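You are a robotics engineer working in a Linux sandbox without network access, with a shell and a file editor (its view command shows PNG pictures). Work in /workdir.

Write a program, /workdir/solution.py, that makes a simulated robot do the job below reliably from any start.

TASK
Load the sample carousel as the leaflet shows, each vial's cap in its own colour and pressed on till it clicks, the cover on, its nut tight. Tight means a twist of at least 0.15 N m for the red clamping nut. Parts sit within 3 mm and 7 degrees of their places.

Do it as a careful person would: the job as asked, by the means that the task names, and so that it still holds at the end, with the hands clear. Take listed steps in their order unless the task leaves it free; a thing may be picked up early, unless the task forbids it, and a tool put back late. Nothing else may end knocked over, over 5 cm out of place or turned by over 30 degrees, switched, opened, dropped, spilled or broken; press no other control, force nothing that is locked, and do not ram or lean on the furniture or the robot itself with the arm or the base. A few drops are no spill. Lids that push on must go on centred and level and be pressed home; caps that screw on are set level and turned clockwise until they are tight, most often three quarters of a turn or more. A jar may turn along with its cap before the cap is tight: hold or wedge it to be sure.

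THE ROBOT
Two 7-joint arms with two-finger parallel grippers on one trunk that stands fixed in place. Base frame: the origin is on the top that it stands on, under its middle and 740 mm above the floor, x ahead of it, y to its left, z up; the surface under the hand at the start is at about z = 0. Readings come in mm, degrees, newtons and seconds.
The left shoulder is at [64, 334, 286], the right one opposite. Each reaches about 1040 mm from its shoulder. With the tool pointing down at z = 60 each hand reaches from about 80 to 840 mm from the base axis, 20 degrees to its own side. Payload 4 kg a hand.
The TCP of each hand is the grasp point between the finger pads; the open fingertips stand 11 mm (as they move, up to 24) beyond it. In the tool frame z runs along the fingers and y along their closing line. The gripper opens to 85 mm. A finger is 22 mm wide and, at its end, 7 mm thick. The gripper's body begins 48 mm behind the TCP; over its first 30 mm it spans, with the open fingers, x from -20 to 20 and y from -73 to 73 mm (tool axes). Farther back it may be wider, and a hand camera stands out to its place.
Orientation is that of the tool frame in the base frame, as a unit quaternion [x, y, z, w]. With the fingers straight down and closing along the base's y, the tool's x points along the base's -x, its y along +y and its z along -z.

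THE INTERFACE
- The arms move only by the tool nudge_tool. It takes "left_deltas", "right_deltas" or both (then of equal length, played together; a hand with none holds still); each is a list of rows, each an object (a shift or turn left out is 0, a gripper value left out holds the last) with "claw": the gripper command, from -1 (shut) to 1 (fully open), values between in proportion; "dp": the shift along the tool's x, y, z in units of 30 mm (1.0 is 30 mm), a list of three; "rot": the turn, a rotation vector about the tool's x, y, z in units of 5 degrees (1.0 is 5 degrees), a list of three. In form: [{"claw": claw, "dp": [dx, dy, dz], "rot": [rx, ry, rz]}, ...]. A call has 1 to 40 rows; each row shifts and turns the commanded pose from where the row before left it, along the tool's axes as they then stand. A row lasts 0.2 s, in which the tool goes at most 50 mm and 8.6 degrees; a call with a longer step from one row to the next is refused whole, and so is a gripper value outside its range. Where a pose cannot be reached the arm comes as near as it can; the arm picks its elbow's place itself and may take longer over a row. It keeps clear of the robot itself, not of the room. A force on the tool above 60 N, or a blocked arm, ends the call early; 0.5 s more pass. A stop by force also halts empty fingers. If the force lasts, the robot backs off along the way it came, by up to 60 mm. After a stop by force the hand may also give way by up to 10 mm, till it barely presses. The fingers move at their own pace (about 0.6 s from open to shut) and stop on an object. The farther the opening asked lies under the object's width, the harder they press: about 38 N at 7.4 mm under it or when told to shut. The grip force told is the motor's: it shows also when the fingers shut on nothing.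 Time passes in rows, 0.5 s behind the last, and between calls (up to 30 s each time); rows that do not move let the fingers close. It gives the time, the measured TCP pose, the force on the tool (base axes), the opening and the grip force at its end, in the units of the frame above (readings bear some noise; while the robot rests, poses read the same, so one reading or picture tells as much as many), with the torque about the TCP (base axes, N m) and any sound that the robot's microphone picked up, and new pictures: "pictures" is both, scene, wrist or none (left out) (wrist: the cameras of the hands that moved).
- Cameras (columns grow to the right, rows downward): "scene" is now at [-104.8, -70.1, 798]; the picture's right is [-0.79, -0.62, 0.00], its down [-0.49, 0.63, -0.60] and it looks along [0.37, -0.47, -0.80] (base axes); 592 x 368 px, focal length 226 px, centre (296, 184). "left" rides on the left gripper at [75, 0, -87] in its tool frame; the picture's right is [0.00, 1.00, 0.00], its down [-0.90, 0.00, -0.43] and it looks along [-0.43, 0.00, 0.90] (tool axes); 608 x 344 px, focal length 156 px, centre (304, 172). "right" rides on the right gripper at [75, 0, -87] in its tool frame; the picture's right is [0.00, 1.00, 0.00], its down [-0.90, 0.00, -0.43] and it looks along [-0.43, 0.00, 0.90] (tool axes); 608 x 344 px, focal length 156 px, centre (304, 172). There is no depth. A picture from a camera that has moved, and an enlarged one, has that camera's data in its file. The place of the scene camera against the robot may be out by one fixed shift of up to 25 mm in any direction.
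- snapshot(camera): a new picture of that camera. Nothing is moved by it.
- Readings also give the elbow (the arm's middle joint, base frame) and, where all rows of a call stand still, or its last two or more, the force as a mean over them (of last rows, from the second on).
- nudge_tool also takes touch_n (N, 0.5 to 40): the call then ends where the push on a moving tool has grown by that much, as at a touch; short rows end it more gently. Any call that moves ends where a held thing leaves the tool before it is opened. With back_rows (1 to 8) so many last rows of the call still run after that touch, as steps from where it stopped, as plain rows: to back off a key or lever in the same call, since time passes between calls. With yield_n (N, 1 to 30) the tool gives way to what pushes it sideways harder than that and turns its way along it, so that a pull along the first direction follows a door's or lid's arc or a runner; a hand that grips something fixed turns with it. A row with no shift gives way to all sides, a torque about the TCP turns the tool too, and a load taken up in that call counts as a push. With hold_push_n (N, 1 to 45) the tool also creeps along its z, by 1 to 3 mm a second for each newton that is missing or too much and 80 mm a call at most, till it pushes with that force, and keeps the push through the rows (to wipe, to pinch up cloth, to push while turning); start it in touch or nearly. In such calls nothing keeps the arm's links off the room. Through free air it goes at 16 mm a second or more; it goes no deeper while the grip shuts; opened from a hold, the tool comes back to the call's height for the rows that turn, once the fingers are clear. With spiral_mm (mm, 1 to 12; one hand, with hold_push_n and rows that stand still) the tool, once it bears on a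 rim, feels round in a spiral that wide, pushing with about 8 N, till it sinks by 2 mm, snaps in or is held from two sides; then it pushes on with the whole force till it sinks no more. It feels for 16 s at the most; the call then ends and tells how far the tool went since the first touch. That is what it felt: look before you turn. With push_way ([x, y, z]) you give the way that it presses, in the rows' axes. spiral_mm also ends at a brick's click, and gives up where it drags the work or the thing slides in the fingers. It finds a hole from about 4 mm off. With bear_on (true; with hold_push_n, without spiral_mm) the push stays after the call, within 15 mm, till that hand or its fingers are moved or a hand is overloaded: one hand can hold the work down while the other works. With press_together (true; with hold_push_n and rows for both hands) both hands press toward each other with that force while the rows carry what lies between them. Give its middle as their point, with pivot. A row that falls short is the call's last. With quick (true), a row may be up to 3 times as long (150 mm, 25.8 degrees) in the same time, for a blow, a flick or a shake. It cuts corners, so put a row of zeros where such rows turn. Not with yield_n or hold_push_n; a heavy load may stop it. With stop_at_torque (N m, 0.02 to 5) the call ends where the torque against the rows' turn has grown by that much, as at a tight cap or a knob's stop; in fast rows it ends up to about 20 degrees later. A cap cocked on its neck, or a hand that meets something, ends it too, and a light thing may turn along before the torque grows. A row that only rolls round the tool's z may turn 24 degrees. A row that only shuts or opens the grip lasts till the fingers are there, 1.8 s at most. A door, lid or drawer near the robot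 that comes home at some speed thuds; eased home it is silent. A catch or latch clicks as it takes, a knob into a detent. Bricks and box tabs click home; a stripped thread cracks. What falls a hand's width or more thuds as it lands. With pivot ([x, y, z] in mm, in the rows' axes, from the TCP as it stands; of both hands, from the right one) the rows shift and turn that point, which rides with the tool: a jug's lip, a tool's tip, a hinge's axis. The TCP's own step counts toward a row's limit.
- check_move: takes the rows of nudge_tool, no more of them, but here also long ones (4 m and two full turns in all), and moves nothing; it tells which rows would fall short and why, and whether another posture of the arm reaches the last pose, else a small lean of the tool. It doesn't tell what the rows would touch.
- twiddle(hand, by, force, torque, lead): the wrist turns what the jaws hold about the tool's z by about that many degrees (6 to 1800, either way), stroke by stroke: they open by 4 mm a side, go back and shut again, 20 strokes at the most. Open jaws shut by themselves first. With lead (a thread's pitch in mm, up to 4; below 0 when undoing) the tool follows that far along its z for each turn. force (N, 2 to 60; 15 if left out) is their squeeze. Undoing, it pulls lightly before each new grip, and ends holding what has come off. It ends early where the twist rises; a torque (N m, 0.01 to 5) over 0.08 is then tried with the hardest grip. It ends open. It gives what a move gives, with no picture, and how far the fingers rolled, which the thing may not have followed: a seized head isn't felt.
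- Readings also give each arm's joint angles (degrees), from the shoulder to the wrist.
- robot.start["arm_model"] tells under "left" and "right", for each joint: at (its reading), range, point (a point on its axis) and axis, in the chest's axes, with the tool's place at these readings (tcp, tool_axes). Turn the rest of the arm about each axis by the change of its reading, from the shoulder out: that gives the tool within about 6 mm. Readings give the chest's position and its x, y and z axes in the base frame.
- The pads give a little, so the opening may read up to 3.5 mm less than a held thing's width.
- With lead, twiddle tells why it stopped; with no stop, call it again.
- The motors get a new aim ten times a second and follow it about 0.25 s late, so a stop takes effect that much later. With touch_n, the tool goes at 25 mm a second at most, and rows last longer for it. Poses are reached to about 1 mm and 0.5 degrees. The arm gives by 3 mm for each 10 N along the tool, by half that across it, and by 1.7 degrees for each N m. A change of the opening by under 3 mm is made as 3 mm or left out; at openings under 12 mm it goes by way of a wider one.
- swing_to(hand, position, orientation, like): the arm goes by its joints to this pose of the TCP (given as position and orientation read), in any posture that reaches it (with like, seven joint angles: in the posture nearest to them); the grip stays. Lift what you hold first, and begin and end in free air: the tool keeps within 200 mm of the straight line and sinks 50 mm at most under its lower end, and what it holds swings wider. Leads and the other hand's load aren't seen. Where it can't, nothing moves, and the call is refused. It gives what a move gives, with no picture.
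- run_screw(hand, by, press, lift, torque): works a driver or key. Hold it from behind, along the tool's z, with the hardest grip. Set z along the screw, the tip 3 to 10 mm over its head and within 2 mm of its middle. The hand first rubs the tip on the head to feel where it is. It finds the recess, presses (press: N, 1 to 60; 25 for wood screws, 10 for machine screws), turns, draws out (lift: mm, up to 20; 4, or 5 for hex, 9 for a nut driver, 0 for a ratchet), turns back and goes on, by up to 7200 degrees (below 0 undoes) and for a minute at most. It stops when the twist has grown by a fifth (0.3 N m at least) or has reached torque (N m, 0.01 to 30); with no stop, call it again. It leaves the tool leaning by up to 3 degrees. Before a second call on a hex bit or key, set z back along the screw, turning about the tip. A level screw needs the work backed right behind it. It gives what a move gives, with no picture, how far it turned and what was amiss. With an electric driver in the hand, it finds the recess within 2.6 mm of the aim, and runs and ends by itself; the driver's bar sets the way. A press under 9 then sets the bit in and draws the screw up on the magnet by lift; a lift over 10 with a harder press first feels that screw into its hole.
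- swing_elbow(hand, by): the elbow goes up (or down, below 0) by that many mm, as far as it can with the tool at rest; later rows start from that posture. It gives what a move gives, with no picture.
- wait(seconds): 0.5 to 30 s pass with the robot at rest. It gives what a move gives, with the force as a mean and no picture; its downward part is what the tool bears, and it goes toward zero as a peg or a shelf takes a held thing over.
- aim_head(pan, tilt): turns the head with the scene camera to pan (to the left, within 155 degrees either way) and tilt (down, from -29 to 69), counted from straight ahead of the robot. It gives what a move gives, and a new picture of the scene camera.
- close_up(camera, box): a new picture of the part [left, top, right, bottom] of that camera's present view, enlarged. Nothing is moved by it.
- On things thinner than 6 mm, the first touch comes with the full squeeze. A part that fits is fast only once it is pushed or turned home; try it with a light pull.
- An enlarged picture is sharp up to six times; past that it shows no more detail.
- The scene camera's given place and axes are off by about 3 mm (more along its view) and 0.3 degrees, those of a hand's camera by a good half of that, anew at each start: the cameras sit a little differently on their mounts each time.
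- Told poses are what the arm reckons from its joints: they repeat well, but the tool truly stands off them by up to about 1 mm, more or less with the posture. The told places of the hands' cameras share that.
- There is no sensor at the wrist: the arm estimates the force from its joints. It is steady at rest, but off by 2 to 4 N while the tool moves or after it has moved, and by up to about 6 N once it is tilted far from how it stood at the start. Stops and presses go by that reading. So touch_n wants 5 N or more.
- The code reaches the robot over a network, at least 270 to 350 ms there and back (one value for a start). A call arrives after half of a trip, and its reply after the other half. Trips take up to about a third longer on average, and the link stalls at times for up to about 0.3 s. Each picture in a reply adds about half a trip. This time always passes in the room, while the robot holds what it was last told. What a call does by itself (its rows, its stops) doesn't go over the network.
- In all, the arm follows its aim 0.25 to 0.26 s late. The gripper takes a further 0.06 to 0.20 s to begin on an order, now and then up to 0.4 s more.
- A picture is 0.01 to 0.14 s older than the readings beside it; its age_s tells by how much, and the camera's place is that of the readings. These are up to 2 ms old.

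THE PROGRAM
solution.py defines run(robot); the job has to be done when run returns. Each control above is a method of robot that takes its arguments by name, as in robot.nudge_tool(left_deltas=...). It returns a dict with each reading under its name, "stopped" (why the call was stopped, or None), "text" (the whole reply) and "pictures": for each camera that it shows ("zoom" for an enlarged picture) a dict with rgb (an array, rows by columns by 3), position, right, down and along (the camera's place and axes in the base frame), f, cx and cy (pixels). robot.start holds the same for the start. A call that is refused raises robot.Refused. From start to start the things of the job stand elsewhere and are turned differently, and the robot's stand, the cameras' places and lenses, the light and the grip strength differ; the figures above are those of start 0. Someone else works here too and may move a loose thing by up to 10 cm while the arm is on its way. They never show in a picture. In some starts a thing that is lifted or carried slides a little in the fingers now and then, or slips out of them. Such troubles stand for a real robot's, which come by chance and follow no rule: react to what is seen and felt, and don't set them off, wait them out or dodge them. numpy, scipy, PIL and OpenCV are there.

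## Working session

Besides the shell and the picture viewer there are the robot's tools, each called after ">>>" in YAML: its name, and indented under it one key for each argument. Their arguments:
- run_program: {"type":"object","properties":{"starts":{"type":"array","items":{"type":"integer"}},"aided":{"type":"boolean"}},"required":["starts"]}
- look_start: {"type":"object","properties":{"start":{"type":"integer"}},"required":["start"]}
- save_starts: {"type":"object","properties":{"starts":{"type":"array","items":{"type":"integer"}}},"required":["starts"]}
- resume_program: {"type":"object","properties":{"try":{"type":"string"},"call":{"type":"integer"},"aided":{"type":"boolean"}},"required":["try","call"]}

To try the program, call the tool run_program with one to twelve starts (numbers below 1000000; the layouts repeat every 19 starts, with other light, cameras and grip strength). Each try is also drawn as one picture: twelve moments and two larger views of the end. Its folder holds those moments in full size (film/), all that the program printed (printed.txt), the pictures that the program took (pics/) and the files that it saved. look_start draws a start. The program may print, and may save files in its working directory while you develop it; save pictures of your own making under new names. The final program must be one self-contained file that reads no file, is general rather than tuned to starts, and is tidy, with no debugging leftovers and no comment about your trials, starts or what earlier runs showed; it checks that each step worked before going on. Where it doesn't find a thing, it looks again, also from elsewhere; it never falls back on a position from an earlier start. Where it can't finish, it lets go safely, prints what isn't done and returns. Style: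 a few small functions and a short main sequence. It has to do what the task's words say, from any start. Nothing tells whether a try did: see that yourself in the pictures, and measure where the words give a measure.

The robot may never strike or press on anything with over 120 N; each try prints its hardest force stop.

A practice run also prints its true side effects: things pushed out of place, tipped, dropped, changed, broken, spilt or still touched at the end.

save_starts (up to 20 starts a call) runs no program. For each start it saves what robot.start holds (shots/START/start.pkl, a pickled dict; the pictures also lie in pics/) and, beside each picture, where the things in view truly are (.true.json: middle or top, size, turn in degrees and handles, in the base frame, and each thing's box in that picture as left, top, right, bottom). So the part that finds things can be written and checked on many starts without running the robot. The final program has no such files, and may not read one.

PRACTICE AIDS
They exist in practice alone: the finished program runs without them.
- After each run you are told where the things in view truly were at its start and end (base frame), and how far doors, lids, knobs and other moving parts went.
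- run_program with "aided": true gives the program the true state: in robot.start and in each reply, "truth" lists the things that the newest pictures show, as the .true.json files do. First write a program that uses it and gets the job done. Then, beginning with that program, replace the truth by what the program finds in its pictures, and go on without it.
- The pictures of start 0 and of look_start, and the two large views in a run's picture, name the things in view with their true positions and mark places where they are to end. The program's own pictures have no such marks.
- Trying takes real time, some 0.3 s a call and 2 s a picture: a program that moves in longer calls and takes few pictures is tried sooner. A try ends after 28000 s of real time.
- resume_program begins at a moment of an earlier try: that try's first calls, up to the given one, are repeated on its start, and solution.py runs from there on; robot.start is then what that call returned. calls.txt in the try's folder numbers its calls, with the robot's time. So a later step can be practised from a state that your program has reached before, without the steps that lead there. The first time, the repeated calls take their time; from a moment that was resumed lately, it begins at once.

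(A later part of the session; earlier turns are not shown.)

>>> run_program:
  starts: [62,63,68,70,72,71,73,74,75,57,60,64]

```text
start 62: the program ran to its end; ended at 1546 s after 879 calls; force stops 0; side effects: none; picture: runs/025_start62/film.png
truly, at the start (base frame, mm): sample carousel middle [512.0, -629.0, 50.0], turned 36.0 degrees; white vial middle [255.0, -406.0, 24.0], turned 54.0 degrees; blue vial middle [378.0, -356.0, 30.0], turned -45.0 degrees; blue vial middle [408.0, -450.0, 30.0], turned -45.0 degrees; orange vial middle [346.0, -388.0, 30.0], turned -45.0 degrees; green vial middle [516.0, -410.0, 11.0], turned -48.0 degrees; orange vial middle [302.0, -359.0, 24.0], turned -38.0 degrees; orange vial middle [441.0, -418.0, 30.0], turned -45.0 degrees; carousel cover middle [670.0, -761.0, 23.0], turned 124.0 degrees; white snap cap middle [374.0, -484.0, 12.0], turned 135.0 degrees; blue snap cap middle [256.0, -467.0, 10.0], turned 105.0 degrees; blue snap cap middle [356.0, -294.0, 6.0], turned 87.0 degrees; orange snap cap middle [343.0, -515.0, 12.0], turned 135.0 degrees; green snap cap middle [365.0, -559.0, 12.0], turned 73.0 degrees; orange snap cap middle [312.0, -422.0, 12.0], turned 135.0 degrees; orange snap cap middle [405.0, -515.0, 12.0], turned 135.0 degrees
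truly, at the end (base frame, mm): sample carousel middle [514.0, -629.0, 50.0], turned 37.0 degrees; white vial middle [541.0, -666.0, 31.0], turned -164.0 degrees; blue vial middle [552.0, -594.0, 31.0], turned -151.0 degrees; blue vial middle [561.0, -632.0, 31.0], turned 158.0 degrees; orange vial middle [469.0, -655.0, 31.0], turned 26.0 degrees; green vial middle [479.0, -583.0, 31.0], turned -173.0 degrees; orange vial middle [518.0, -572.0, 31.0], turned -109.0 degrees; orange vial middle [458.0, -617.0, 31.0], turned -12.0 degrees; carousel cover middle [510.0, -625.0, 69.0], turned 125.0 degrees; white snap cap middle [541.0, -666.0, 51.0], turned -116.0 degrees; blue snap cap middle [552.0, -594.0, 51.0], turned 117.0 degrees; blue snap cap middle [561.0, -632.0, 51.0], turned 85.0 degrees; orange snap cap middle [518.0, -572.0, 51.0], turned 153.0 degrees; green snap cap middle [479.0, -583.0, 51.0], turned -7.0 degrees; orange snap cap middle [458.0, -617.0, 51.0], turned 103.0 degrees; orange snap cap middle [469.0, -655.0, 51.0], turned 150.0 degrees
Trouble: the arm was stopped on its way: stopped in row 1 (right hand): the held thing left the tool; the commanded pose is now the measured one.
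Trouble: the blue cap is not rightly between the fingers.

start 63: the program ran to its end; ended at 1135 s after 662 calls; force stops 0; side effects: none; picture: runs/025_start63/film.png
truly, at the start (base frame, mm): sample carousel middle [513.0, -617.0, 50.0], turned -143.0 degrees; white vial middle [377.0, -419.0, 30.0], turned -45.0 degrees; blue vial middle [378.0, -356.0, 30.0], turned -45.0 degrees; blue vial middle [408.0, -450.0, 30.0], turned -45.0 degrees; orange vial middle [346.0, -388.0, 30.0], turned -45.0 degrees; green vial middle [510.0, -404.0, 11.0], turned 139.0 degrees; orange vial middle [409.0, -387.0, 30.0], turned -45.0 degrees; orange vial middle [282.0, -369.0, 24.0], turned 135.0 degrees; carousel cover middle [686.0, -756.0, 23.0], turned 125.0 degrees; white snap cap middle [350.0, -495.0, 12.0], turned 46.0 degrees; blue snap cap middle [298.0, -526.0, 6.0], turned -144.0 degrees; blue snap cap middle [313.0, -326.0, 6.0], turned 94.0 degrees; orange snap cap middle [380.0, -558.0, 12.0], turned -93.0 degrees; green snap cap middle [247.0, -476.0, 6.0], turned 4.0 degrees; orange snap cap middle [312.0, -422.0, 12.0], turned 135.0 degrees; orange snap cap middle [241.0, -408.0, 6.0], turned 7.0 degrees
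truly, at the end (base frame, mm): sample carousel middle [513.0, -618.0, 50.0], turned -144.0 degrees; white vial middle [486.0, -581.0, 31.0], turned -87.0 degrees; blue vial middle [475.0, -653.0, 31.0], turned 19.0 degrees; blue vial middle [466.0, -615.0, 31.0], turned 4.0 degrees; orange vial middle [568.0, -630.0, 31.0], turned 171.0 degrees; green vial middle [548.0, -665.0, 31.0], turned -20.0 degrees; orange vial middle [559.0, -591.0, 31.0], turned -140.0 degrees; orange vial middle [509.0, -674.0, 31.0], turned -97.0 degrees; carousel cover middle [517.0, -623.0, 69.0], turned 124.0 degrees; white snap cap middle [486.0, -581.0, 51.0], turned -62.0 degrees; blue snap cap middle [466.0, -615.0, 51.0], turned -171.0 degrees; blue snap cap middle [475.0, -653.0, 51.0], turned 162.0 degrees; orange snap cap middle [509.0, -674.0, 51.0], turned 104.0 degrees; green snap cap middle [548.0, -665.0, 51.0], turned -21.0 degrees; orange snap cap middle [559.0, -591.0, 51.0], turned -31.0 degrees; orange snap cap middle [568.0, -630.0, 51.0], turned -130.0 degrees

start 68: the program ran to its end; ended at 1398 s after 802 calls; force stops 0; side effects: none; picture: runs/025_start68/film.png
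truly, at the start (base frame, mm): sample carousel middle [465.0, -665.0, 50.0], turned -125.0 degrees; white vial middle [377.0, -419.0, 30.0], turned -45.0 degrees; blue vial middle [425.0, -317.0, 11.0], turned 138.0 degrees; blue vial middle [408.0, -450.0, 30.0], turned -45.0 degrees; orange vial middle [345.0, -309.0, 24.0], turned 117.0 degrees; green vial middle [472.0, -449.0, 30.0], turned -45.0 degrees; orange vial middle [307.0, -333.0, 24.0], turned 126.0 degrees; orange vial middle [441.0, -418.0, 30.0], turned -45.0 degrees; carousel cover middle [663.0, -762.0, 23.0], turned 143.0 degrees; white snap cap middle [374.0, -484.0, 12.0], turned 135.0 degrees; blue snap cap middle [281.0, -453.0, 12.0], turned 135.0 degrees; blue snap cap middle [343.0, -453.0, 12.0], turned 135.0 degrees; orange snap cap middle [357.0, -552.0, 12.0], turned -132.0 degrees; green snap cap middle [302.0, -511.0, 11.0], turned 95.0 degrees; orange snap cap middle [291.0, -404.0, 11.0], turned -84.0 degrees; orange snap cap middle [405.0, -516.0, 12.0], turned 135.0 degrees
truly, at the end (base frame, mm): sample carousel middle [465.0, -665.0, 50.0], turned -125.0 degrees; white vial middle [428.0, -638.0, 31.0], turned -66.0 degrees; blue vial middle [440.0, -711.0, 31.0], turned -53.0 degrees; blue vial middle [419.0, -678.0, 31.0], turned 2.0 degrees; orange vial middle [521.0, -660.0, 31.0], turned -20.0 degrees; green vial middle [512.0, -699.0, 31.0], turned 155.0 degrees; orange vial middle [479.0, -719.0, 31.0], turned 90.0 degrees; orange vial middle [500.0, -626.0, 31.0], turned -122.0 degrees; carousel cover middle [470.0, -669.0, 69.0], turned 131.0 degrees; white snap cap middle [428.0, -638.0, 51.0], turned 48.0 degrees; blue snap cap middle [419.0, -678.0, 51.0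], turned 127.0 degrees; blue snap cap middle [440.0, -711.0, 51.0], turned 169.0 degrees; orange snap cap middle [479.0, -719.0, 51.0], turned -163.0 degrees; green snap cap middle [512.0, -699.0, 51.0], turned 34.0 degrees; orange snap cap middle [500.0, -626.0, 51.0], turned 179.0 degrees; orange snap cap middle [521.0, -660.0, 51.0], turned -60.0 degrees
Trouble: the nut could not be brought to its place.

start 70: the program ran to its end; ended at 1306 s after 736 calls; force stops 0; side effects: none; picture: runs/025_start70/film.png
truly, at the start (base frame, mm): sample carousel middle [502.0, -623.0, 50.0], turned -51.0 degrees; white vial middle [377.0, -419.0, 30.0], turned -45.0 degrees; blue vial middle [295.0, -361.0, 24.0], turned 176.0 degrees; blue vial middle [414.0, -502.0, 27.0], turned 97.0 degrees; orange vial middle [346.0, -388.0, 30.0], turned -45.0 degrees; green vial middle [471.0, -449.0, 30.0], turned -45.0 degrees; orange vial middle [412.0, -307.0, 11.0], turned 132.0 degrees; orange vial middle [441.0, -418.0, 30.0], turned -45.0 degrees; carousel cover middle [648.0, -771.0, 23.0], turned 141.0 degrees; white snap cap middle [374.0, -484.0, 12.0], turned 135.0 degrees; blue snap cap middle [244.0, -446.0, 9.0], turned -22.0 degrees; blue snap cap middle [344.0, -331.0, 6.0], turned 45.0 degrees; orange snap cap middle [378.0, -579.0, 10.0], turned 14.0 degrees; green snap cap middle [312.0, -484.0, 12.0], turned 135.0 degrees; orange snap cap middle [312.0, -422.0, 12.0], turned 135.0 degrees; orange snap cap middle [250.0, -391.0, 6.0], turned 125.0 degrees
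truly, at the end (base frame, mm): sample carousel middle [501.0, -622.0, 50.0], turned -51.0 degrees; white vial middle [466.0, -651.0, 31.0], turned 4.0 degrees; blue vial middle [500.0, -670.0, 31.0], turned 133.0 degrees; blue vial middle [538.0, -659.0, 31.0], turned 178.0 degrees; orange vial middle [558.0, -625.0, 31.0], turned 163.0 degrees; green vial middle [547.0, -586.0, 31.0], turned -131.0 degrees; orange vial middle [473.0, -578.0, 31.0], turned 91.0 degrees; orange vial middle [512.0, -567.0, 31.0], turned -85.0 degrees; carousel cover middle [506.0, -619.0, 69.0], turned 141.0 degrees; white snap cap middle [466.0, -651.0, 51.0], turned 126.0 degrees; blue snap cap middle [500.0, -670.0, 51.0], turned -31.0 degrees; blue snap cap middle [538.0, -659.0, 51.0], turned 90.0 degrees; orange snap cap middle [473.0, -578.0, 51.0], turned 67.0 degrees; green snap cap middle [547.0, -586.0, 51.0], turned 12.0 degrees; orange snap cap middle [512.0, -567.0, 51.0], turned 18.0 degrees; orange snap cap middle [558.0, -625.0, 51.0], turned -35.0 degrees
Trouble: the fingers met something on their way to the orange vial.

start 72: the program ran to its end; ended at 874 s after 560 calls; force stops 0; side effects: none; picture: runs/025_start72/film.png
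truly, at the start (base frame, mm): sample carousel middle [506.0, -622.0, 50.0], turned -48.0 degrees; white vial middle [377.0, -419.0, 30.0], turned -45.0 degrees; blue vial middle [290.0, -376.0, 11.0], turned 38.0 degrees; blue vial middle [408.0, -450.0, 30.0], turned -45.0 degrees; orange vial middle [305.0, -461.0, 30.0], turned -170.0 degrees; green vial middle [472.0, -449.0, 30.0], turned -45.0 degrees; orange vial middle [358.0, -308.0, 24.0], turned 36.0 degrees; orange vial middle [441.0, -418.0, 30.0], turned -45.0 degrees; carousel cover middle [637.0, -782.0, 23.0], turned 139.0 degrees; white snap cap middle [374.0, -484.0, 12.0], turned 135.0 degrees; blue snap cap middle [252.0, -470.0, 9.0], turned 83.0 degrees; blue snap cap middle [332.0, -340.0, 6.0], turned -134.0 degrees; orange snap cap middle [322.0, -532.0, 11.0], turned 114.0 degrees; green snap cap middle [382.0, -580.0, 9.0], turned 13.0 degrees; orange snap cap middle [439.0, -482.0, 13.0], turned -124.0 degrees; orange snap cap middle [405.0, -515.0, 12.0], turned 135.0 degrees
truly, at the end (base frame, mm): sample carousel middle [506.0, -622.0, 50.0], turned -48.0 degrees; white vial middle [472.0, -653.0, 31.0], turned 4.0 degrees; blue vial middle [297.0, -223.0, 11.0], turned 50.0 degrees; blue vial middle [508.0, -669.0, 31.0], turned 61.0 degrees; orange vial middle [305.0, -461.0, 30.0], turned -170.0 degrees; green vial middle [472.0, -449.0, 30.0], turned -45.0 degrees; orange vial middle [358.0, -308.0, 24.0], turned 36.0 degrees; orange vial middle [441.0, -418.0, 30.0], turned -45.0 degrees; carousel cover middle [637.0, -782.0, 23.0], turned 139.0 degrees; white snap cap middle [374.0, -484.0, 12.0], turned 135.0 degrees; blue snap cap middle [252.0, -470.0, 9.0], turned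 83.0 degrees; blue snap cap middle [332.0, -340.0, 6.0], turned -134.0 degrees; orange snap cap middle [322.0, -532.0, 11.0], turned 114.0 degrees; green snap cap middle [382.0, -580.0, 9.0], turned 13.0 degrees; orange snap cap middle [439.0, -482.0, 13.0], turned -124.0 degrees; orange snap cap middle [405.0, -515.0, 12.0], turned 135.0 degrees
Trouble: the fingers met something on their way to the blue vial.
Trouble: the blue vial could not be brought to its place.
Trouble: the blue vial could not be brought to its place.
Trouble: the blue vial could not be brought to its place.
Trouble: the blue vial could not be brought to its place.
Not done: blue vial into hole 3; orange vial into hole 4; green vial into hole 5; orange vial into hole 6; orange vial into hole 7; white cap onto vial 1; blue cap onto vial 2; blue cap onto vial 3; orange cap onto vial 4; green cap onto vial 5; orange cap onto vial 6; orange cap onto vial 7; cover onto the post; nut onto the pin; nut tight

start 71: the program ran to its end; ended at 1136 s after 686 calls; force stops 0; side effects: none; picture: runs/025_start71/film.png
truly, at the start (base frame, mm): sample carousel middle [526.0, -602.0, 50.0], turned 97.0 degrees; white vial middle [254.0, -390.0, 24.0], turned -97.0 degrees; blue vial middle [299.0, -348.0, 24.0], turned -65.0 degrees; blue vial middle [408.0, -450.0, 30.0], turned -45.0 degrees; orange vial middle [346.0, -388.0, 30.0], turned -45.0 degrees; green vial middle [472.0, -449.0, 30.0], turned -45.0 degrees; orange vial middle [409.0, -387.0, 30.0], turned -45.0 degrees; orange vial middle [441.0, -418.0, 30.0], turned -45.0 degrees; carousel cover middle [702.0, -766.0, 23.0], turned 109.0 degrees; white snap cap middle [374.0, -484.0, 12.0], turned 135.0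 degrees; blue snap cap middle [253.0, -449.0, 10.0], turned 33.0 degrees; blue snap cap middle [343.0, -453.0, 12.0], turned 135.0 degrees; orange snap cap middle [294.0, -509.0, 10.0], turned -117.0 degrees; green snap cap middle [366.0, -550.0, 12.0], turned 131.0 degrees; orange snap cap middle [312.0, -422.0, 12.0], turned 135.0 degrees; orange snap cap middle [352.0, -327.0, 6.0], turned -142.0 degrees
truly, at the end (base frame, mm): sample carousel middle [527.0, -602.0, 50.0], turned 97.0 degrees; white vial middle [573.0, -596.0, 31.0], turned 110.0 degrees; blue vial middle [554.0, -561.0, 31.0], turned -151.0 degrees; orange vial middle [481.0, -570.0, 31.0], turned -36.0 degrees; green vial middle [470.0, -609.0, 31.0], turned 16.0 degrees; orange vial middle [490.0, -644.0, 31.0], turned 49.0 degrees; orange vial middle [528.0, -654.0, 31.0], turned 89.0 degrees; carousel cover middle [521.0, -602.0, 69.0], turned 110.0 degrees; white snap cap middle [573.0, -596.0, 51.0], turned 72.0 degrees; blue snap cap middle [515.0, -551.0, 51.0], turned 75.0 degrees; blue snap cap middle [554.0, -561.0, 51.0], turned 144.0 degrees; orange snap cap middle [528.0, -654.0, 51.0], turned -11.0 degrees; green snap cap middle [470.0, -609.0, 51.0], turned 133.0 degrees; orange snap cap middle [481.0, -570.0, 51.0], turned 77.0 degrees; orange snap cap middle [490.0, -644.0, 51.0], turned -32.0 degrees; red clamping nut middle [521.0, -602.0, 96.0], turned 155.0 degrees

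start 73: the program ran to its end; ended at 1098 s after 662 calls; force stops 0; side effects: none; picture: runs/025_start73/film.png
truly, at the start (base frame, mm): sample carousel middle [479.0, -639.0, 50.0], turned 134.0 degrees; white vial middle [378.0, -423.0, 30.0], turned -44.0 degrees; blue vial middle [378.0, -359.0, 30.0], turned -44.0 degrees; blue vial middle [410.0, -453.0, 30.0], turned -44.0 degrees; orange vial middle [247.0, -393.0, 24.0], turned 92.0 degrees; green vial middle [473.0, -450.0, 30.0], turned -44.0 degrees; orange vial middle [410.0, -389.0, 30.0], turned -44.0 degrees; orange vial middle [337.0, -314.0, 24.0], turned 95.0 degrees; carousel cover middle [679.0, -719.0, 23.0], turned 142.0 degrees; white snap cap middle [377.0, -488.0, 12.0], turned 136.0 degrees; blue snap cap middle [283.0, -459.0, 12.0], turned 136.0 degrees; blue snap cap middle [345.0, -457.0, 12.0], turned 136.0 degrees; orange snap cap middle [358.0, -541.0, 12.0], turned 151.0 degrees; green snap cap middle [314.0, -489.0, 12.0], turned 136.0 degrees; orange snap cap middle [313.0, -427.0, 12.0], turned 136.0 degrees; orange snap cap middle [292.0, -366.0, 6.0], turned 68.0 degrees
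truly, at the end (base frame, mm): sample carousel middle [479.0, -640.0, 50.0], turned 135.0 degrees; white vial middle [512.0, -607.0, 31.0], turned -165.0 degrees; blue vial middle [476.0, -592.0, 31.0], turned -98.0 degrees; blue vial middle [439.0, -607.0, 31.0], turned -42.0 degrees; orange vial middle [423.0, -644.0, 31.0], turned 139.0 degrees; green vial middle [438.0, -681.0, 31.0], turned 44.0 degrees; orange vial middle [475.0, -696.0, 31.0], turned -85.0 degrees; orange vial middle [512.0, -681.0, 31.0], turned -97.0 degrees; carousel cover middle [475.0, -644.0, 69.0], turned 138.0 degrees; white snap cap middle [512.0, -607.0, 51.0], turned 152.0 degrees; blue snap cap middle [439.0, -607.0, 51.0], turned -157.0 degrees; blue snap cap middle [476.0, -592.0, 51.0], turned -178.0 degrees; orange snap cap middle [423.0, -644.0, 51.0], turned 164.0 degrees; green snap cap middle [438.0, -681.0, 51.0], turned 158.0 degrees; orange snap cap middle [512.0, -681.0, 51.0], turned -99.0 degrees; orange snap cap middle [475.0, -696.0, 51.0], turned -169.0 degrees

start 74: the program ran to its end; ended at 1053 s after 606 calls; force stops 0; side effects: none; picture: runs/025_start74/film.png
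truly, at the start (base frame, mm): sample carousel middle [534.0, -592.0, 50.0], turned -35.0 degrees; white vial middle [323.0, -339.0, 24.0], turned -126.0 degrees; blue vial middle [296.0, -373.0, 24.0], turned -39.0 degrees; blue vial middle [407.0, -460.0, 30.0], turned -46.0 degrees; orange vial middle [346.0, -397.0, 30.0], turned -46.0 degrees; green vial middle [471.0, -459.0, 30.0], turned -46.0 degrees; orange vial middle [409.0, -397.0, 30.0], turned -46.0 degrees; orange vial middle [347.0, -297.0, 24.0], turned -164.0 degrees; carousel cover middle [656.0, -737.0, 23.0], turned 136.0 degrees; white snap cap middle [373.0, -494.0, 12.0], turned 134.0 degrees; blue snap cap middle [258.0, -476.0, 11.0], turned 93.0 degrees; blue snap cap middle [342.0, -462.0, 12.0], turned 134.0 degrees; orange snap cap middle [363.0, -587.0, 10.0], turned -11.0 degrees; green snap cap middle [311.0, -493.0, 12.0], turned 134.0 degrees; orange snap cap middle [251.0, -394.0, 6.0], turned -127.0 degrees; orange snap cap middle [404.0, -525.0, 12.0], turned 134.0 degrees
truly, at the end (base frame, mm): sample carousel middle [535.0, -592.0, 50.0], turned -35.0 degrees; white vial middle [509.0, -631.0, 31.0], turned -87.0 degrees; blue vial middle [548.0, -638.0, 31.0], turned -54.0 degrees; blue vial middle [581.0, -618.0, 31.0], turned 152.0 degrees; orange vial middle [529.0, -536.0, 31.0], turned -82.0 degrees; green vial middle [568.0, -545.0, 31.0], turned -114.0 degrees; orange vial middle [496.0, -557.0, 31.0], turned -38.0 degrees; orange vial middle [589.0, -579.0, 31.0], turned 60.0 degrees; carousel cover middle [538.0, -588.0, 69.0], turned 136.0 degrees; white snap cap middle [509.0, -631.0, 51.0], turned 143.0 degrees; blue snap cap middle [581.0, -618.0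, 51.0], turned 46.0 degrees; blue snap cap middle [548.0, -638.0, 51.0], turned 58.0 degrees; orange snap cap middle [496.0, -557.0, 51.0], turned 106.0 degrees; green snap cap middle [568.0, -545.0, 51.0], turned -13.0 degrees; orange snap cap middle [589.0, -579.0, 51.0], turned 96.0 degrees; orange snap cap middle [529.0, -536.0, 51.0], turned 34.0 degrees

start 75: the program ran to its end; ended at 1025 s after 625 calls; force stops 0; side effects: none; picture: runs/025_start75/film.png
truly, at the start (base frame, mm): sample carousel middle [471.0, -695.0, 50.0], turned -40.0 degrees; white vial middle [377.0, -490.0, 30.0], turned -45.0 degrees; blue vial middle [378.0, -426.0, 30.0], turned -45.0 degrees; blue vial middle [346.0, -364.0, 24.0], turned 164.0 degrees; orange vial middle [330.0, -541.0, 30.0], turned -9.0 degrees; green vial middle [472.0, -520.0, 30.0], turned -45.0 degrees; orange vial middle [409.0, -458.0, 30.0], turned -45.0 degrees; orange vial middle [441.0, -489.0, 30.0], turned -45.0 degrees; carousel cover middle [630.0, -826.0, 23.0], turned 115.0 degrees; white snap cap middle [280.0, -428.0, 6.0], turned 93.0 degrees; blue snap cap middle [281.0, -524.0, 12.0], turned 135.0 degrees; blue snap cap middle [247.0, -481.0, 6.0], turned -162.0 degrees; orange snap cap middle [303.0, -586.0, 10.0], turned 113.0 degrees; green snap cap middle [423.0, -419.0, 6.0], turned 43.0 degrees; orange snap cap middle [312.0, -493.0, 12.0], turned 135.0 degrees; orange snap cap middle [405.0, -586.0, 12.0], turned 135.0 degrees
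truly, at the end (base frame, mm): sample carousel middle [472.0, -696.0, 50.0], turned -40.0 degrees; white vial middle [443.0, -731.0, 31.0], turned 2.0 degrees; blue vial middle [516.0, -724.0, 31.0], turned 146.0 degrees; blue vial middle [480.0, -743.0, 31.0], turned 128.0 degrees; orange vial middle [528.0, -686.0, 31.0], turned -123.0 degrees; green vial middle [509.0, -651.0, 31.0], turned -118.0 degrees; orange vial middle [436.0, -658.0, 31.0], turned -39.0 degrees; orange vial middle [472.0, -639.0, 31.0], turned -81.0 degrees; carousel cover middle [476.0, -691.0, 69.0], turned 114.0 degrees; white snap cap middle [443.0, -731.0, 51.0], turned 153.0 degrees; blue snap cap middle [516.0, -724.0, 51.0], turned 64.0 degrees; blue snap cap middle [480.0, -743.0, 51.0], turned -134.0 degrees; orange snap cap middle [436.0, -658.0, 51.0], turned -133.0 degrees; green snap cap middle [509.0, -651.0, 51.0], turned 64.0 degrees; orange snap cap middle [472.0, -639.0, 51.0], turned 39.0 degrees; orange snap cap middle [528.0, -686.0, 51.0], turned -60.0 degrees

start 57: the program ran to its end; ended at 1133 s after 679 calls; force stops 0; side effects: none; picture: runs/025_start57/film.png
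truly, at the start (base frame, mm): sample carousel middle [504.0, -626.0, 50.0], turned 150.0 degrees; white vial middle [377.0, -419.0, 30.0], turned -45.0 degrees; blue vial middle [351.0, -285.0, 24.0], turned 137.0 degrees; blue vial middle [408.0, -450.0, 30.0], turned -45.0 degrees; orange vial middle [346.0, -388.0, 30.0], turned -45.0 degrees; green vial middle [472.0, -449.0, 30.0], turned -45.0 degrees; orange vial middle [249.0, -393.0, 24.0], turned 33.0 degrees; orange vial middle [441.0, -418.0, 30.0], turned -45.0 degrees; carousel cover middle [700.0, -765.0, 23.0], turned 123.0 degrees; white snap cap middle [374.0, -484.0, 12.0], turned 135.0 degrees; blue snap cap middle [259.0, -481.0, 6.0], turned -140.0 degrees; blue snap cap middle [327.0, -346.0, 6.0], turned -160.0 degrees; orange snap cap middle [312.0, -540.0, 6.0], turned 5.0 degrees; green snap cap middle [372.0, -553.0, 12.0], turned 90.0 degrees; orange snap cap middle [300.0, -443.0, 12.0], turned -23.0 degrees; orange snap cap middle [405.0, -515.0, 12.0], turned 135.0 degrees
truly, at the end (base frame, mm): sample carousel middle [505.0, -627.0, 50.0], turned 151.0 degrees; white vial middle [528.0, -586.0, 31.0], turned -153.0 degrees; blue vial middle [489.0, -581.0, 31.0], turned 97.0 degrees; blue vial middle [457.0, -606.0, 31.0], turned -37.0 degrees; orange vial middle [516.0, -682.0, 31.0], turned -78.0 degrees; green vial middle [477.0, -677.0, 31.0], turned 60.0 degrees; orange vial middle [453.0, -647.0, 31.0], turned 95.0 degrees; orange vial middle [547.0, -657.0, 31.0], turned 155.0 degrees; carousel cover middle [503.0, -632.0, 69.0], turned 117.0 degrees; white snap cap middle [528.0, -586.0, 51.0], turned 7.0 degrees; blue snap cap middle [457.0, -606.0, 51.0], turned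 153.0 degrees; blue snap cap middle [489.0, -581.0, 51.0], turned 179.0 degrees; orange snap cap middle [453.0, -647.0, 51.0], turned 0.0 degrees; green snap cap middle [477.0, -677.0, 51.0], turned -65.0 degrees; orange snap cap middle [516.0, -682.0, 51.0], turned 19.0 degrees; orange snap cap middle [547.0, -657.0, 51.0], turned -95.0 degrees

start 60: the program ran to its end; ended at 1229 s after 757 calls; force stops 0; side effects: none; picture: runs/025_start60/film.png
truly, at the start (base frame, mm): sample carousel middle [483.0, -564.0, 50.0], turned -145.0 degrees; white vial middle [342.0, -384.0, 30.0], turned -45.0 degrees; blue vial middle [224.0, -352.0, 24.0], turned -158.0 degrees; blue vial middle [373.0, -415.0, 30.0], turned -45.0 degrees; orange vial middle [261.0, -249.0, 24.0], turned 76.0 degrees; green vial middle [436.0, -414.0, 30.0], turned -45.0 degrees; orange vial middle [374.0, -351.0, 30.0], turned -45.0 degrees; orange vial middle [356.0, -502.0, 30.0], turned -178.0 degrees; carousel cover middle [622.0, -712.0, 23.0], turned 125.0 degrees; white snap cap middle [339.0, -449.0, 12.0], turned 135.0 degrees; blue snap cap middle [203.0, -401.0, 6.0], turned 99.0 degrees; blue snap cap middle [308.0, -418.0, 12.0], turned 135.0 degrees; orange snap cap middle [295.0, -517.0, 6.0], turned -82.0 degrees; green snap cap middle [276.0, -449.0, 12.0], turned 135.0 degrees; orange snap cap middle [276.0, -387.0, 12.0], turned 135.0 degrees; orange snap cap middle [261.0, -319.0, 6.0], turned 63.0 degrees
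truly, at the end (base frame, mm): sample carousel middle [482.0, -564.0, 50.0], turned -145.0 degrees; white vial middle [456.0, -527.0, 31.0], turned -92.0 degrees; blue vial middle [434.0, -560.0, 31.0], turned 70.0 degrees; blue vial middle [443.0, -599.0, 31.0], turned 33.0 degrees; orange vial middle [477.0, -620.0, 31.0], turned 170.0 degrees; green vial middle [515.0, -612.0, 31.0], turned 135.0 degrees; orange vial middle [528.0, -539.0, 31.0], turned -154.0 degrees; orange vial middle [537.0, -577.0, 31.0], turned 51.0 degrees; carousel cover middle [486.0, -569.0, 69.0], turned 125.0 degrees; white snap cap middle [456.0, -527.0, 51.0], turned -169.0 degrees; blue snap cap middle [443.0, -599.0, 51.0], turned -180.0 degrees; blue snap cap middle [434.0, -560.0, 51.0], turned 174.0 degrees; orange snap cap middle [528.0, -539.0, 51.0], turned 101.0 degrees; green snap cap middle [515.0, -612.0, 51.0], turned -75.0 degrees; orange snap cap middle [537.0, -577.0, 51.0], turned -57.0 degrees; orange snap cap middle [477.0, -620.0, 51.0], turned 173.0 degrees

start 64: the program ran to its end; ended at 1154 s after 713 calls; force stops 0; side effects: none; picture: runs/025_start64/film.png
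truly, at the start (base frame, mm): sample carousel middle [531.0, -600.0, 50.0], turned -47.0 degrees; white vial middle [377.0, -419.0, 30.0], turned -45.0 degrees; blue vial middle [378.0, -356.0, 30.0], turned -45.0 degrees; blue vial middle [408.0, -450.0, 30.0], turned -45.0 degrees; orange vial middle [354.0, -319.0, 24.0], turned 104.0 degrees; green vial middle [472.0, -449.0, 30.0], turned -45.0 degrees; orange vial middle [275.0, -371.0, 24.0], turned 81.0 degrees; orange vial middle [441.0, -418.0, 30.0], turned -45.0 degrees; carousel cover middle [679.0, -739.0, 23.0], turned 146.0 degrees; white snap cap middle [374.0, -484.0, 12.0], turned 135.0 degrees; blue snap cap middle [374.0, -596.0, 6.0], turned -106.0 degrees; blue snap cap middle [343.0, -453.0, 12.0], turned 135.0 degrees; orange snap cap middle [343.0, -515.0, 12.0], turned 135.0 degrees; green snap cap middle [253.0, -443.0, 10.0], turned 1.0 degrees; orange snap cap middle [312.0, -422.0, 12.0], turned 135.0 degrees; orange snap cap middle [405.0, -515.0, 12.0], turned 135.0 degrees
truly, at the end (base frame, mm): sample carousel middle [531.0, -601.0, 50.0], turned -46.0 degrees; white vial middle [498.0, -634.0, 31.0], turned 19.0 degrees; blue vial middle [572.0, -635.0, 31.0], turned 148.0 degrees; blue vial middle [534.0, -649.0, 31.0], turned 67.0 degrees; orange vial middle [535.0, -545.0, 31.0], turned 47.0 degrees; green vial middle [572.0, -560.0, 31.0], turned -135.0 degrees; orange vial middle [587.0, -598.0, 31.0], turned -52.0 degrees; orange vial middle [499.0, -559.0, 31.0], turned -38.0 degrees; carousel cover middle [535.0, -596.0, 69.0], turned 149.0 degrees; white snap cap middle [498.0, -634.0, 51.0], turned 122.0 degrees; blue snap cap middle [534.0, -649.0, 51.0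], turned 78.0 degrees; blue snap cap middle [572.0, -635.0, 51.0], turned 62.0 degrees; orange snap cap middle [587.0, -598.0, 51.0], turned -70.0 degrees; green snap cap middle [572.0, -560.0, 51.0], turned 138.0 degrees; orange snap cap middle [535.0, -545.0, 51.0], turned 20.0 degrees; orange snap cap middle [499.0, -559.0, 51.0], turned 83.0 degrees
```

```bash
cd /workdir; python dev/st.py 025 | cut -c1-260; echo; grep -v "track\|in place\|above\|lower\|examine" runs/025_start72/log.txt | sed -n 12,48p | cut -c1-150
```

```text
025_start57 ['1133s', 'c679'] grip ['27'] retries {'c1': 4} elbow 595.80 setdown 0 again 0 min hover 0.49 hand 0.65 place 0.54 track 0.79 feel ['0.00', '-0.04', '0.04', '0.04', '0.00', '0.36']
025_start60 ['1228s', 'c757'] grip ['28'] retries {'c1': 4, 'c2': 2, 'c3': 6, 'c5': 4, 'c6': 2} elbow 594.10 setdown 0 again 0 min hover 0.43 hand 0.71 place 0.55 track 0.70 feel ['-0.01', '0.00', '0.02', '-0.02', '-0.14', '0.00', '0.22']
025_start62 ['1546s', 'c879'] grip ['38'] retries {'c4': 4, 'c5': 4} elbow 543.80 setdown 3 again 0 min hover 0.49 hand 0.72 place 0.60 track 0.74 feel ['-0.14', '0.00', '0.00', '-0.16', '0.00', '-0.02', '0.05', '0.33']
      312s c170    arm  543.80  None stopped in row 1 (right hand): the held thing left the tool; the commanded pose is now the measured one
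      314s c170 TROUBLE the arm was stopped on its way: stopped in row 1 (right hand): the held thing left the tool; the commanded pose is now the
      656s c353 TROUBLE the blue cap is not rightly between the fingers
025_start63 ['1135s', 'c662'] grip ['42'] retries {'c0': 2, 'c5': 4} elbow 591.10 setdown 2 again 0 min hover 0.50 hand 0.66 place 0.64 track 0.73 feel ['0.00', '-0.06', '0.00', '0.00', '0.00', '0.32']
025_start64 ['1154s', 'c713'] grip ['24'] retries {'v4': 2, 'c2': 2, 'c3': 4, 'start_nut': 4} elbow 594.10 setdown 0 again 0 min hover 0.46 hand 0.66 place 0.63 track 0.82 feel ['0.00', '-0.07', '0.00', '0.13', '-0.03', '0.15', '0.32']
025_start68 ['1398s', 'c802'] grip ['24'] retries {'c3': 3} elbow 202.10 setdown 3 again 0 min hover 0.59 hand 0.48 place 0.45 track 0.26 feel ['0.00', '0.00', '0.00', '0.00', '0.29']
      236s c130    arm  202.10  None stopped in row 3 (right hand): the force on the tool changed by as much as was asked; the commanded pose now 
      1072s c647 TROUBLE the nut could not be brought to its place
      1078s c650    arm  310.00  None stopped in row 4 (right hand): the force on the tool changed by as much as was asked; the commanded pose now
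025_start70 ['1306s', 'c736'] grip ['29'] retries {'c1': 2, 'c5': 3} elbow 150.20 setdown 4 again 0 min hover 0.54 hand 0.71 place 0.58 track 0.85 feel ['0.00', '0.00', '0.00', '0.00', '0.42']
      208s c111    arm  266.00  None stopped in row 3 (right hand): the force on the tool changed by as much as was asked; the commanded pose now 
      367s c211 TROUBLE the fingers met something on their way to the orange vial
      547s c294    arm  150.20  None stopped in row 3 (right hand): the force on the tool changed by as much as was asked; the commanded pose now 
025_start71 ['1136s', 'c686'] grip ['33'] retries {'c0': 4, 'c1': 4, 'c5': 3} elbow 596.00 setdown 0 again 0 min hover 0.48 hand 0.68 place 0.59 track 0.81 feel ['-0.03', '-0.01', '0.00', '0.00', '0.00', '0.40']
025_start72 ['874s', 'c560'] grip ['24'] retries {} elbow 418.80 setdown 25 again 0 min hover 0.48 hand 0.73 place 0.82 track 0.94 feel []
      217s c118    arm  487.90 reach None None
      220s c118 TROUBLE the fingers met something on their way to the blue vial
      363s c184    arm  611.10  None stopped in row 3 (right hand): the force on the tool changed by as much as was asked; the commanded pose now 
      385s c200    arm  613.10  None stopped in row 3 (right hand): the force on the tool changed by as much as was asked; the commanded pose now 
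      406s c216    arm  612.00  None stopped in row 3 (right hand): the force on the tool changed by as much as was asked; the commanded pose now 
      428s c232    arm  614.90  None stopped in row 3 (right hand): the force on the tool changed by as much as was asked; the commanded pose now 
      450s c248    arm  613.90  None stopped in row 3 (right hand): the force on the tool changed by as much as was asked; the commanded pose now 
      472s c264    arm  615.00  None stopped in row 3 (right hand): the force on the tool changed by as much as was asked; the commanded pose now 
025_start73 ['1098s', 'c662'] grip ['42'] retries {'c2': 2, 'c4': 2, 'c5': 4} elbow 597.20 setdown 0 again 0 min hover 0.47 hand 0.72 place 0.55 track 0.76 feel ['0.00', '0.00', '0.00', '0.00', '-0.00', '0.17', '0.64']
025_start74 ['1053s', 'c606'] grip ['24'] retries {} elbow 324.00 setdown 0 again 1 min hover 0.47 hand 0.75 place 0.64 track 0.76 feel ['0.00', '0.00', '0.00', '0.00', '0.26']
      733s c454    arm  497.00 reach None None
      737s c456    arm  492.90 reach None None
025_start75 ['1024s', 'c625'] grip ['30'] retries {'c1': 2, 'c6': 2} elbow 591.00 setdown 0 again 0 min hover 0.46 hand 0.71 place 0.71 track 0.70 feel ['0.00', '0.00', '0.00', '0.00', '0.36']

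161s c81 gripped 21.60 24.50 (0.2 0.0 0.1)
162s c83 in hand blue vial 0.77 (-1.5 0.0 26.8) (-1.3 0.0 0.2) 0.98
162s c83 choose 0.37 4 (559.1 -36.6 -228.2 0.9 0.4 0.0 294.0) 0
173s c89 in hand blue vial 0.80 (-1.9 0.0 26.7) (-0.4 0.0 -0.1) 0.68
181s c97 ===== load_vial 2
181s c97 choose 6.66 5 (230.6 -8.9 -252.0 4.8 3.7 0.0 127.6) 0
191s c102 hover blue vial (289.2 -375.2 11.1) 90.00 0.86 (-0.4 -0.4 -0.0)
196s c104 gripped 22.00 25.00 (-0.3 -0.9 -0.5)
197s c106 in hand blue vial 0.73 (7.2 -0.0 22.5) (-0.2 -0.0 0.8) -97.13
197s c106 choose 0.64 5 (273.8 19.1 -251.6 4.6 5.5 0.0 140.0) 0
206s c110 set down 90 0 True (-0.1 0.1 -0.8)
208s c112 choose 5.86 5 (266.9 21.8 -258.8 -30.8 -36.8 0.0 140.1) 0
217s c117 hover blue vial (320.0 -247.9 11.1) 90.00 0.89 (0.4 -1.2 -0.0)
217s c118    arm (103.0 60.7 40.5 143.9 61.8 9.8 -176.3) elbow 487.90 reach None None
220s c118 TROUBLE the fingers met something on their way to the blue vial
220s c118 ===== load_vial 2
227s c124    arm (79.5 -39.3 111.5 68.6 36.2 93.9 -104.8) elbow 615.20  None None
234s c126    arm (44.2 -28.8 84.5 97.3 29.1 86.2 -83.0) elbow 658.00  None None
237s c128    arm (82.5 -38.7 75.3 97.5 37.3 93.4 -43.6) elbow 618.10  None None
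241s c130    arm (121.7 -39.0 73.7 98.2 37.5 93.5 -24.5) elbow 617.00  None None
244s c132    arm (152.4 -53.8 91.5 57.1 57.9 107.7 44.1) elbow 538.90  None None
248s c134    arm (154.1 -59.5 97.9 24.9 69.3 114.1 76.7) elbow 505.10  None None
251s c136    arm (135.1 -59.8 98.0 22.9 70.1 114.6 77.9) elbow 503.00  None None
254s c138    arm (135.2 -58.0 107.9 23.3 61.0 112.4 -101.2) elbow 514.10  None None
260s c140    arm (115.3 -58.2 107.8 22.9 61.0 112.6 -101.1) elbow 513.10  None None
264s c141 search vial (510.1 -616.9) 0.70 (377.2 -449.1) 0.70
264s c142    arm (109.1 -19.4 129.9 120.6 19.9 48.5 -170.9) elbow 683.80  None None
270s c144    arm (160.7 -37.3 82.3 132.4 43.1 61.7 -84.4) elbow 624.00  None None
276s c146    arm (132.4 -69.8 74.3 111.4 65.4 96.1 11.7) elbow 437.20  None None
281s c148    arm (139.0 -44.1 75.0 134.7 46.6 68.0 -71.2) elbow 592.20  None None
286s c150    arm (84.3 -58.9 71.2 129.4 54.4 83.3 -56.7) elbow 508.20  None None
290s c152    arm (138.9 -47.4 106.5 100.3 48.4 71.3 -125.5) elbow 575.10  None None
294s c154    arm (137.7 -53.4 109.3 85.9 51.0 77.5 -112.7) elbow 542.00  None None
299s c156    arm (85.6 -53.6 81.3 122.6 54.7 77.6 -67.0) elbow 541.00  None None
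303s c158    arm (110.7 -59.9 68.2 131.7 53.9 84.7 -26.8) elbow 502.00  None None
307s c160    arm (77.3 -72.3 60.3 129.6 57.1 99.8 45.5) elbow 418.80  None None
312s c162    arm (81.7 -63.9 83.6 105.0 62.9 89.0 -8.0) elbow 476.70  None None
```

```bash
cd /workdir; F='track\|in place\|above\|lower\|examine'; echo 72; grep -v "$F\|   arm" runs/025_start72/log.txt | sed -n 24,36p | cut -c1-130;  echo 62; grep -v "$F" runs/025_start62/log.txt | awk '{c=substr($2,2)+0} c>=143 && c<=215 || c>=345 && c<=356' | cut -c1-170; echo 68; awk '{c=substr($2,2)+0} c>=100 && c<=140 || c>=520 && c<=670' runs/025_start68/log.txt | grep -v "above\|lower" | cut -c1-130 | uniq -f2 | head -64
```

```text
72
217s c117 hover blue vial (320.0 -247.9 11.1) 90.00 0.89 (0.4 -1.2 -0.0)
220s c118 TROUBLE the fingers met something on their way to the blue vial
220s c118 ===== load_vial 2
264s c141 search vial (510.1 -616.9) 0.70 (377.2 -449.1) 0.70
340s c171 choose 5.86 5 (266.6 21.5 -258.8 -30.7 -36.9 0.0 140.2) 0
340s c172 choose 6.65 5 (271.7 19.6 -256.4 -0.0 -0.0 0.0 140.2) 1
353s c176 hover blue vial (320.2 -249.0 11.1) 90.00 0.87 (-0.3 0.3 -0.0)
358s c178 gripped 22.00 24.80 (-0.6 0.3 0.5)
359s c180 in hand blue vial 0.75 (9.2 -0.0 19.6) (0.5 -0.0 0.7) -92.00
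359s c180 choose 0.30 5 (259.1 26.7 -254.9 1.3 1.5 0.0 140.0) 0
367s c184 set down 90 0 True (0.4 0.4 -0.9)
370s c186 choose 5.67 5 (254.5 29.6 -258.9 -26.9 -32.3 0.0 140.2) 0
370s c187 choose 6.65 5 (259.9 26.6 -256.4 -0.0 0.0 0.0 140.2) 1
62
268s c143 ===== load_vial 4
268s c143 choose 6.66 5 (468.5 -8.6 -256.5 4.0 -4.5 -0.0 221.8) 0
277s c148 hover green vial (516.6 -409.4 11.1) 90.00 0.87 (-0.0 -0.4 -0.0)
282s c150 gripped 21.60 38.50 (0.4 -0.1 -0.4)
284s c152 in hand green vial 0.75 (-10.0 0.0 19.0) (-1.8 0.0 1.8) 96.64
284s c152 choose 0.42 5 (489.8 -10.3 -254.9 -5.8 -3.3 0.0 120.0) 0
294s c156 set down 90 0 True (0.0 0.3 -2.1)
297s c158 choose 4.93 5 (495.7 -11.1 -255.3 20.8 11.9 0.0 119.7) 0
303s c163 hover green vial (536.1 -415.8 11.1) 90.00 0.85 (0.3 -1.2 -0.0)
308s c165 gripped 21.60 39.20 (-0.2 0.1 -0.2)
309s c167 in hand green vial 0.89 (-7.1 0.0 25.2) (0.1 0.0 0.8) 65.41
309s c167 choose 5.69 5 (580.7 -17.0 -245.6 -22.4 -61.5 0.0 160.0) 0
312s c170    arm (-35.2 52.6 -28.2 73.7 5.9 73.0 -47.9) elbow 543.80  None stopped in row 1 (right hand): the held thing left the tool; the commanded pose is now the meas
314s c170 TROUBLE the arm was stopped on its way: stopped in row 1 (right hand): the held thing left the tool; the commanded pose is now the measured one
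314s c170 ===== load_vial 4
358s c193 search vial (508.5 -624.1) 0.76 (377.2 -449.9) 0.76
642s c346 ===== cap_vial 1
642s c346 choose 0.81 5 (300.4 7.8 -258.5 0.0 -0.0 -0.0 165.0) 0
651s c351 hover blue cap (355.6 -294.3 6.0) 0.00 0.95 (0.4 -0.2 0.0)
656s c353 gripped 0.00 31.80 (-0.2 0.0 0.3)
656s c353 TROUBLE the blue cap is not rightly between the fingers
656s c353 ===== cap_vial 1
68
193s c103 hover blue vial (425.6 -316.1 11.1) 90.00 0.89 (-0.4 -0.4 -0.0)
198s c105 gripped 21.60 24.00 (-0.1 -0.3 0.3)
200s c107 in hand blue vial 0.85 (7.5 0.0 22.8) (-0.2 0.0 1.0) -90.95
200s c107 choose 0.63 5 (281.4 24.3 -251.9 0.6 0.7 0.0 140.0) 0
210s c111 set down 90 0 True (-0.3 -0.1 -1.0)
213s c113 choose 4.93 5 (277.0 26.0 -255.3 -15.5 -18.3 0.0 319.9) 0
222s c118 hover blue vial (319.7 -224.2 11.1) 90.00 0.87 (0.2 0.1 -0.0)
227s c120 gripped 21.60 23.80 (-0.5 -0.1 -0.1)
229s c122 in hand blue vial 0.82 (-8.2 0.0 24.8) (-0.6 0.0 0.1) 65.60
229s c122 choose 5.30 5 (255.1 28.9 -244.7 -42.2 -50.3 0.0 140.0) 0
229s c123 choose 5.37 5 (256.5 40.2 -244.7 -22.4 -61.6 0.0 160.0) 1
229s c124 choose 5.47 5 (288.9 20.1 -244.7 -42.2 -50.3 0.0 140.0) 2
229s c125 choose 5.50 5 (269.7 44.2 -244.7 64.6 11.4 0.0 280.0) 3
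229s c126 choose 5.50 5 (275.8 43.6 -244.7 56.8 32.8 0.0 300.0) 4
233s c129    arm (-55.9 96.1 -80.5 124.2 37.8 52.7 76.1) elbow 247.10  None None
236s c130    arm (-56.4 102.3 -73.4 121.5 44.4 52.2 80.1) elbow 202.10  None stopped in row 3 (right hand): the force on the tool 
240s c130 set down 0 0 True (0.3 -0.0 0.0)
240s c131    arm (-56.4 102.3 -73.4 121.5 44.4 52.2 80.1) elbow 202.10  None None
242s c132    arm (-56.0 98.9 -77.0 123.1 41.1 52.3 77.9) elbow 227.10  None None
243s c132 choose 0.00 5 (281.2 47.4 -236.0 0.0 -0.0 -0.0 225.0) 0
243s c134    arm (-55.9 97.4 -78.8 123.8 39.4 52.4 77.0) elbow 238.20  None None
250s c137 hover blue vial (248.4 -128.0 23.5) 0.00 0.90 (-0.1 0.1 -0.0)
254s c139 gripped 22.00 24.30 (-0.0 -0.2 0.3)
841s c527 search carousel (468.8 -668.5) 0.51 (377.9 -449.5) 0.82
841s c527 choose 0.33 5 (515.2 -39.0 -170.5 -33.6 -37.3 0.0 138.0) 0
846s c530 track 0.26 (1.1 0.2) -0.00
886s c551 search carousel (467.9 -669.6) 0.48 (377.9 -449.4) 0.82
886s c551 choose 0.33 5 (515.3 -39.2 -170.5 -33.6 -37.3 0.0 138.0) 0
892s c554 track 0.31 (2.0 1.3) -0.00
931s c575 search carousel (468.5 -670.0) 0.48 (378.0 -449.4) 0.82
931s c575 choose 0.33 5 (515.9 -39.1 -170.5 -33.6 -37.3 0.0 138.0) 0
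938s c578 track 0.33 (1.2 0.7) -0.00
979s c599 search carousel (468.8 -668.6) 0.50 (378.1 -449.5) 0.82
979s c599 choose 0.33 5 (515.2 -39.0 -170.5 -33.6 -37.3 0.0 138.0) 0
985s c602 track 0.33 (0.9 -0.3) 0.00
1025s c623 search carousel (468.8 -668.8) 0.51 (377.8 -449.5) 0.82
1025s c623 choose 0.33 5 (515.4 -39.0 -170.5 -33.6 -37.3 0.0 138.0) 0
1032s c626 track 0.31 (1.2 -0.1) 0.00
1072s c647 search carousel (468.9 -668.6) 0.50 (377.8 -449.4) 0.82
1072s c647 TROUBLE the nut could not be brought to its place
1072s c647 ===== start_nut
1072s c647 choose 1.51 5 (602.6 -48.3 -256.5 34.5 -19.9 -0.0 60.0) 0
1078s c650    arm (-78.9 87.5 -72.0 37.3 35.4 91.7 -74.4) elbow 310.00  None stopped in row 4 (right hand): the force on the tool 
1083s c650 set down 90 0 True (-0.5 0.9 1.8)
1083s c651    arm (-78.9 87.5 -72.0 37.3 35.4 91.7 -74.4) elbow 310.00  None None
1086s c652 choose 3.52 5 (602.1 -48.4 -257.2 36.3 -21.1 -0.0 239.8) 0
1088s c655    arm (-78.2 86.7 -97.5 33.0 52.2 105.0 96.7) elbow 315.90  None None
1094s c656    arm (-78.2 86.7 -97.4 33.0 52.2 105.0 96.7) elbow 315.90  None None
1096s c657 hover nut (463.6 -775.1 15.6) 90.00 0.76 (1.4 2.2 0.0)
1096s c658    arm (-79.0 94.8 -94.9 35.4 55.4 98.2 100.9) elbow 257.00  None None
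1101s c659    arm (-79.1 94.8 -94.9 35.5 55.4 98.2 100.9) elbow 257.00  None None
1103s c659 gripped 31.60 23.20 (0.6 0.5 -0.2)
1103s c660    arm (-79.2 92.7 -95.0 35.8 54.1 99.3 99.6) elbow 272.00  None None
1105s c661 in hand nut 0.48 (0.7 -0.0 17.2) (1.2 -0.0 0.1) -50.63
1105s c661 choose 1.28 5 (537.5 -40.1 -169.5 50.6 -0.0 -0.0 90.0) 0
1105s c662 choose 1.28 5 (537.5 -38.0 -169.5 -10.5 49.5 0.0 192.0) 1
1105s c663 choose 1.28 5 (534.1 -40.4 -169.5 48.1 -15.6 -0.0 72.0) 2
1105s c665    arm (-78.2 86.4 -97.6 33.6 52.0 105.0 95.9) elbow 318.90  None None
1114s c667 track 0.86 (0.3 0.4) 1.31
1115s c669 in hand nut 0.59 (0.5 -0.0 16.9) (-0.2 -0.0 -0.3) -51.31
1115s c670 track 0.90 (-0.1 -0.0) 0.21
```

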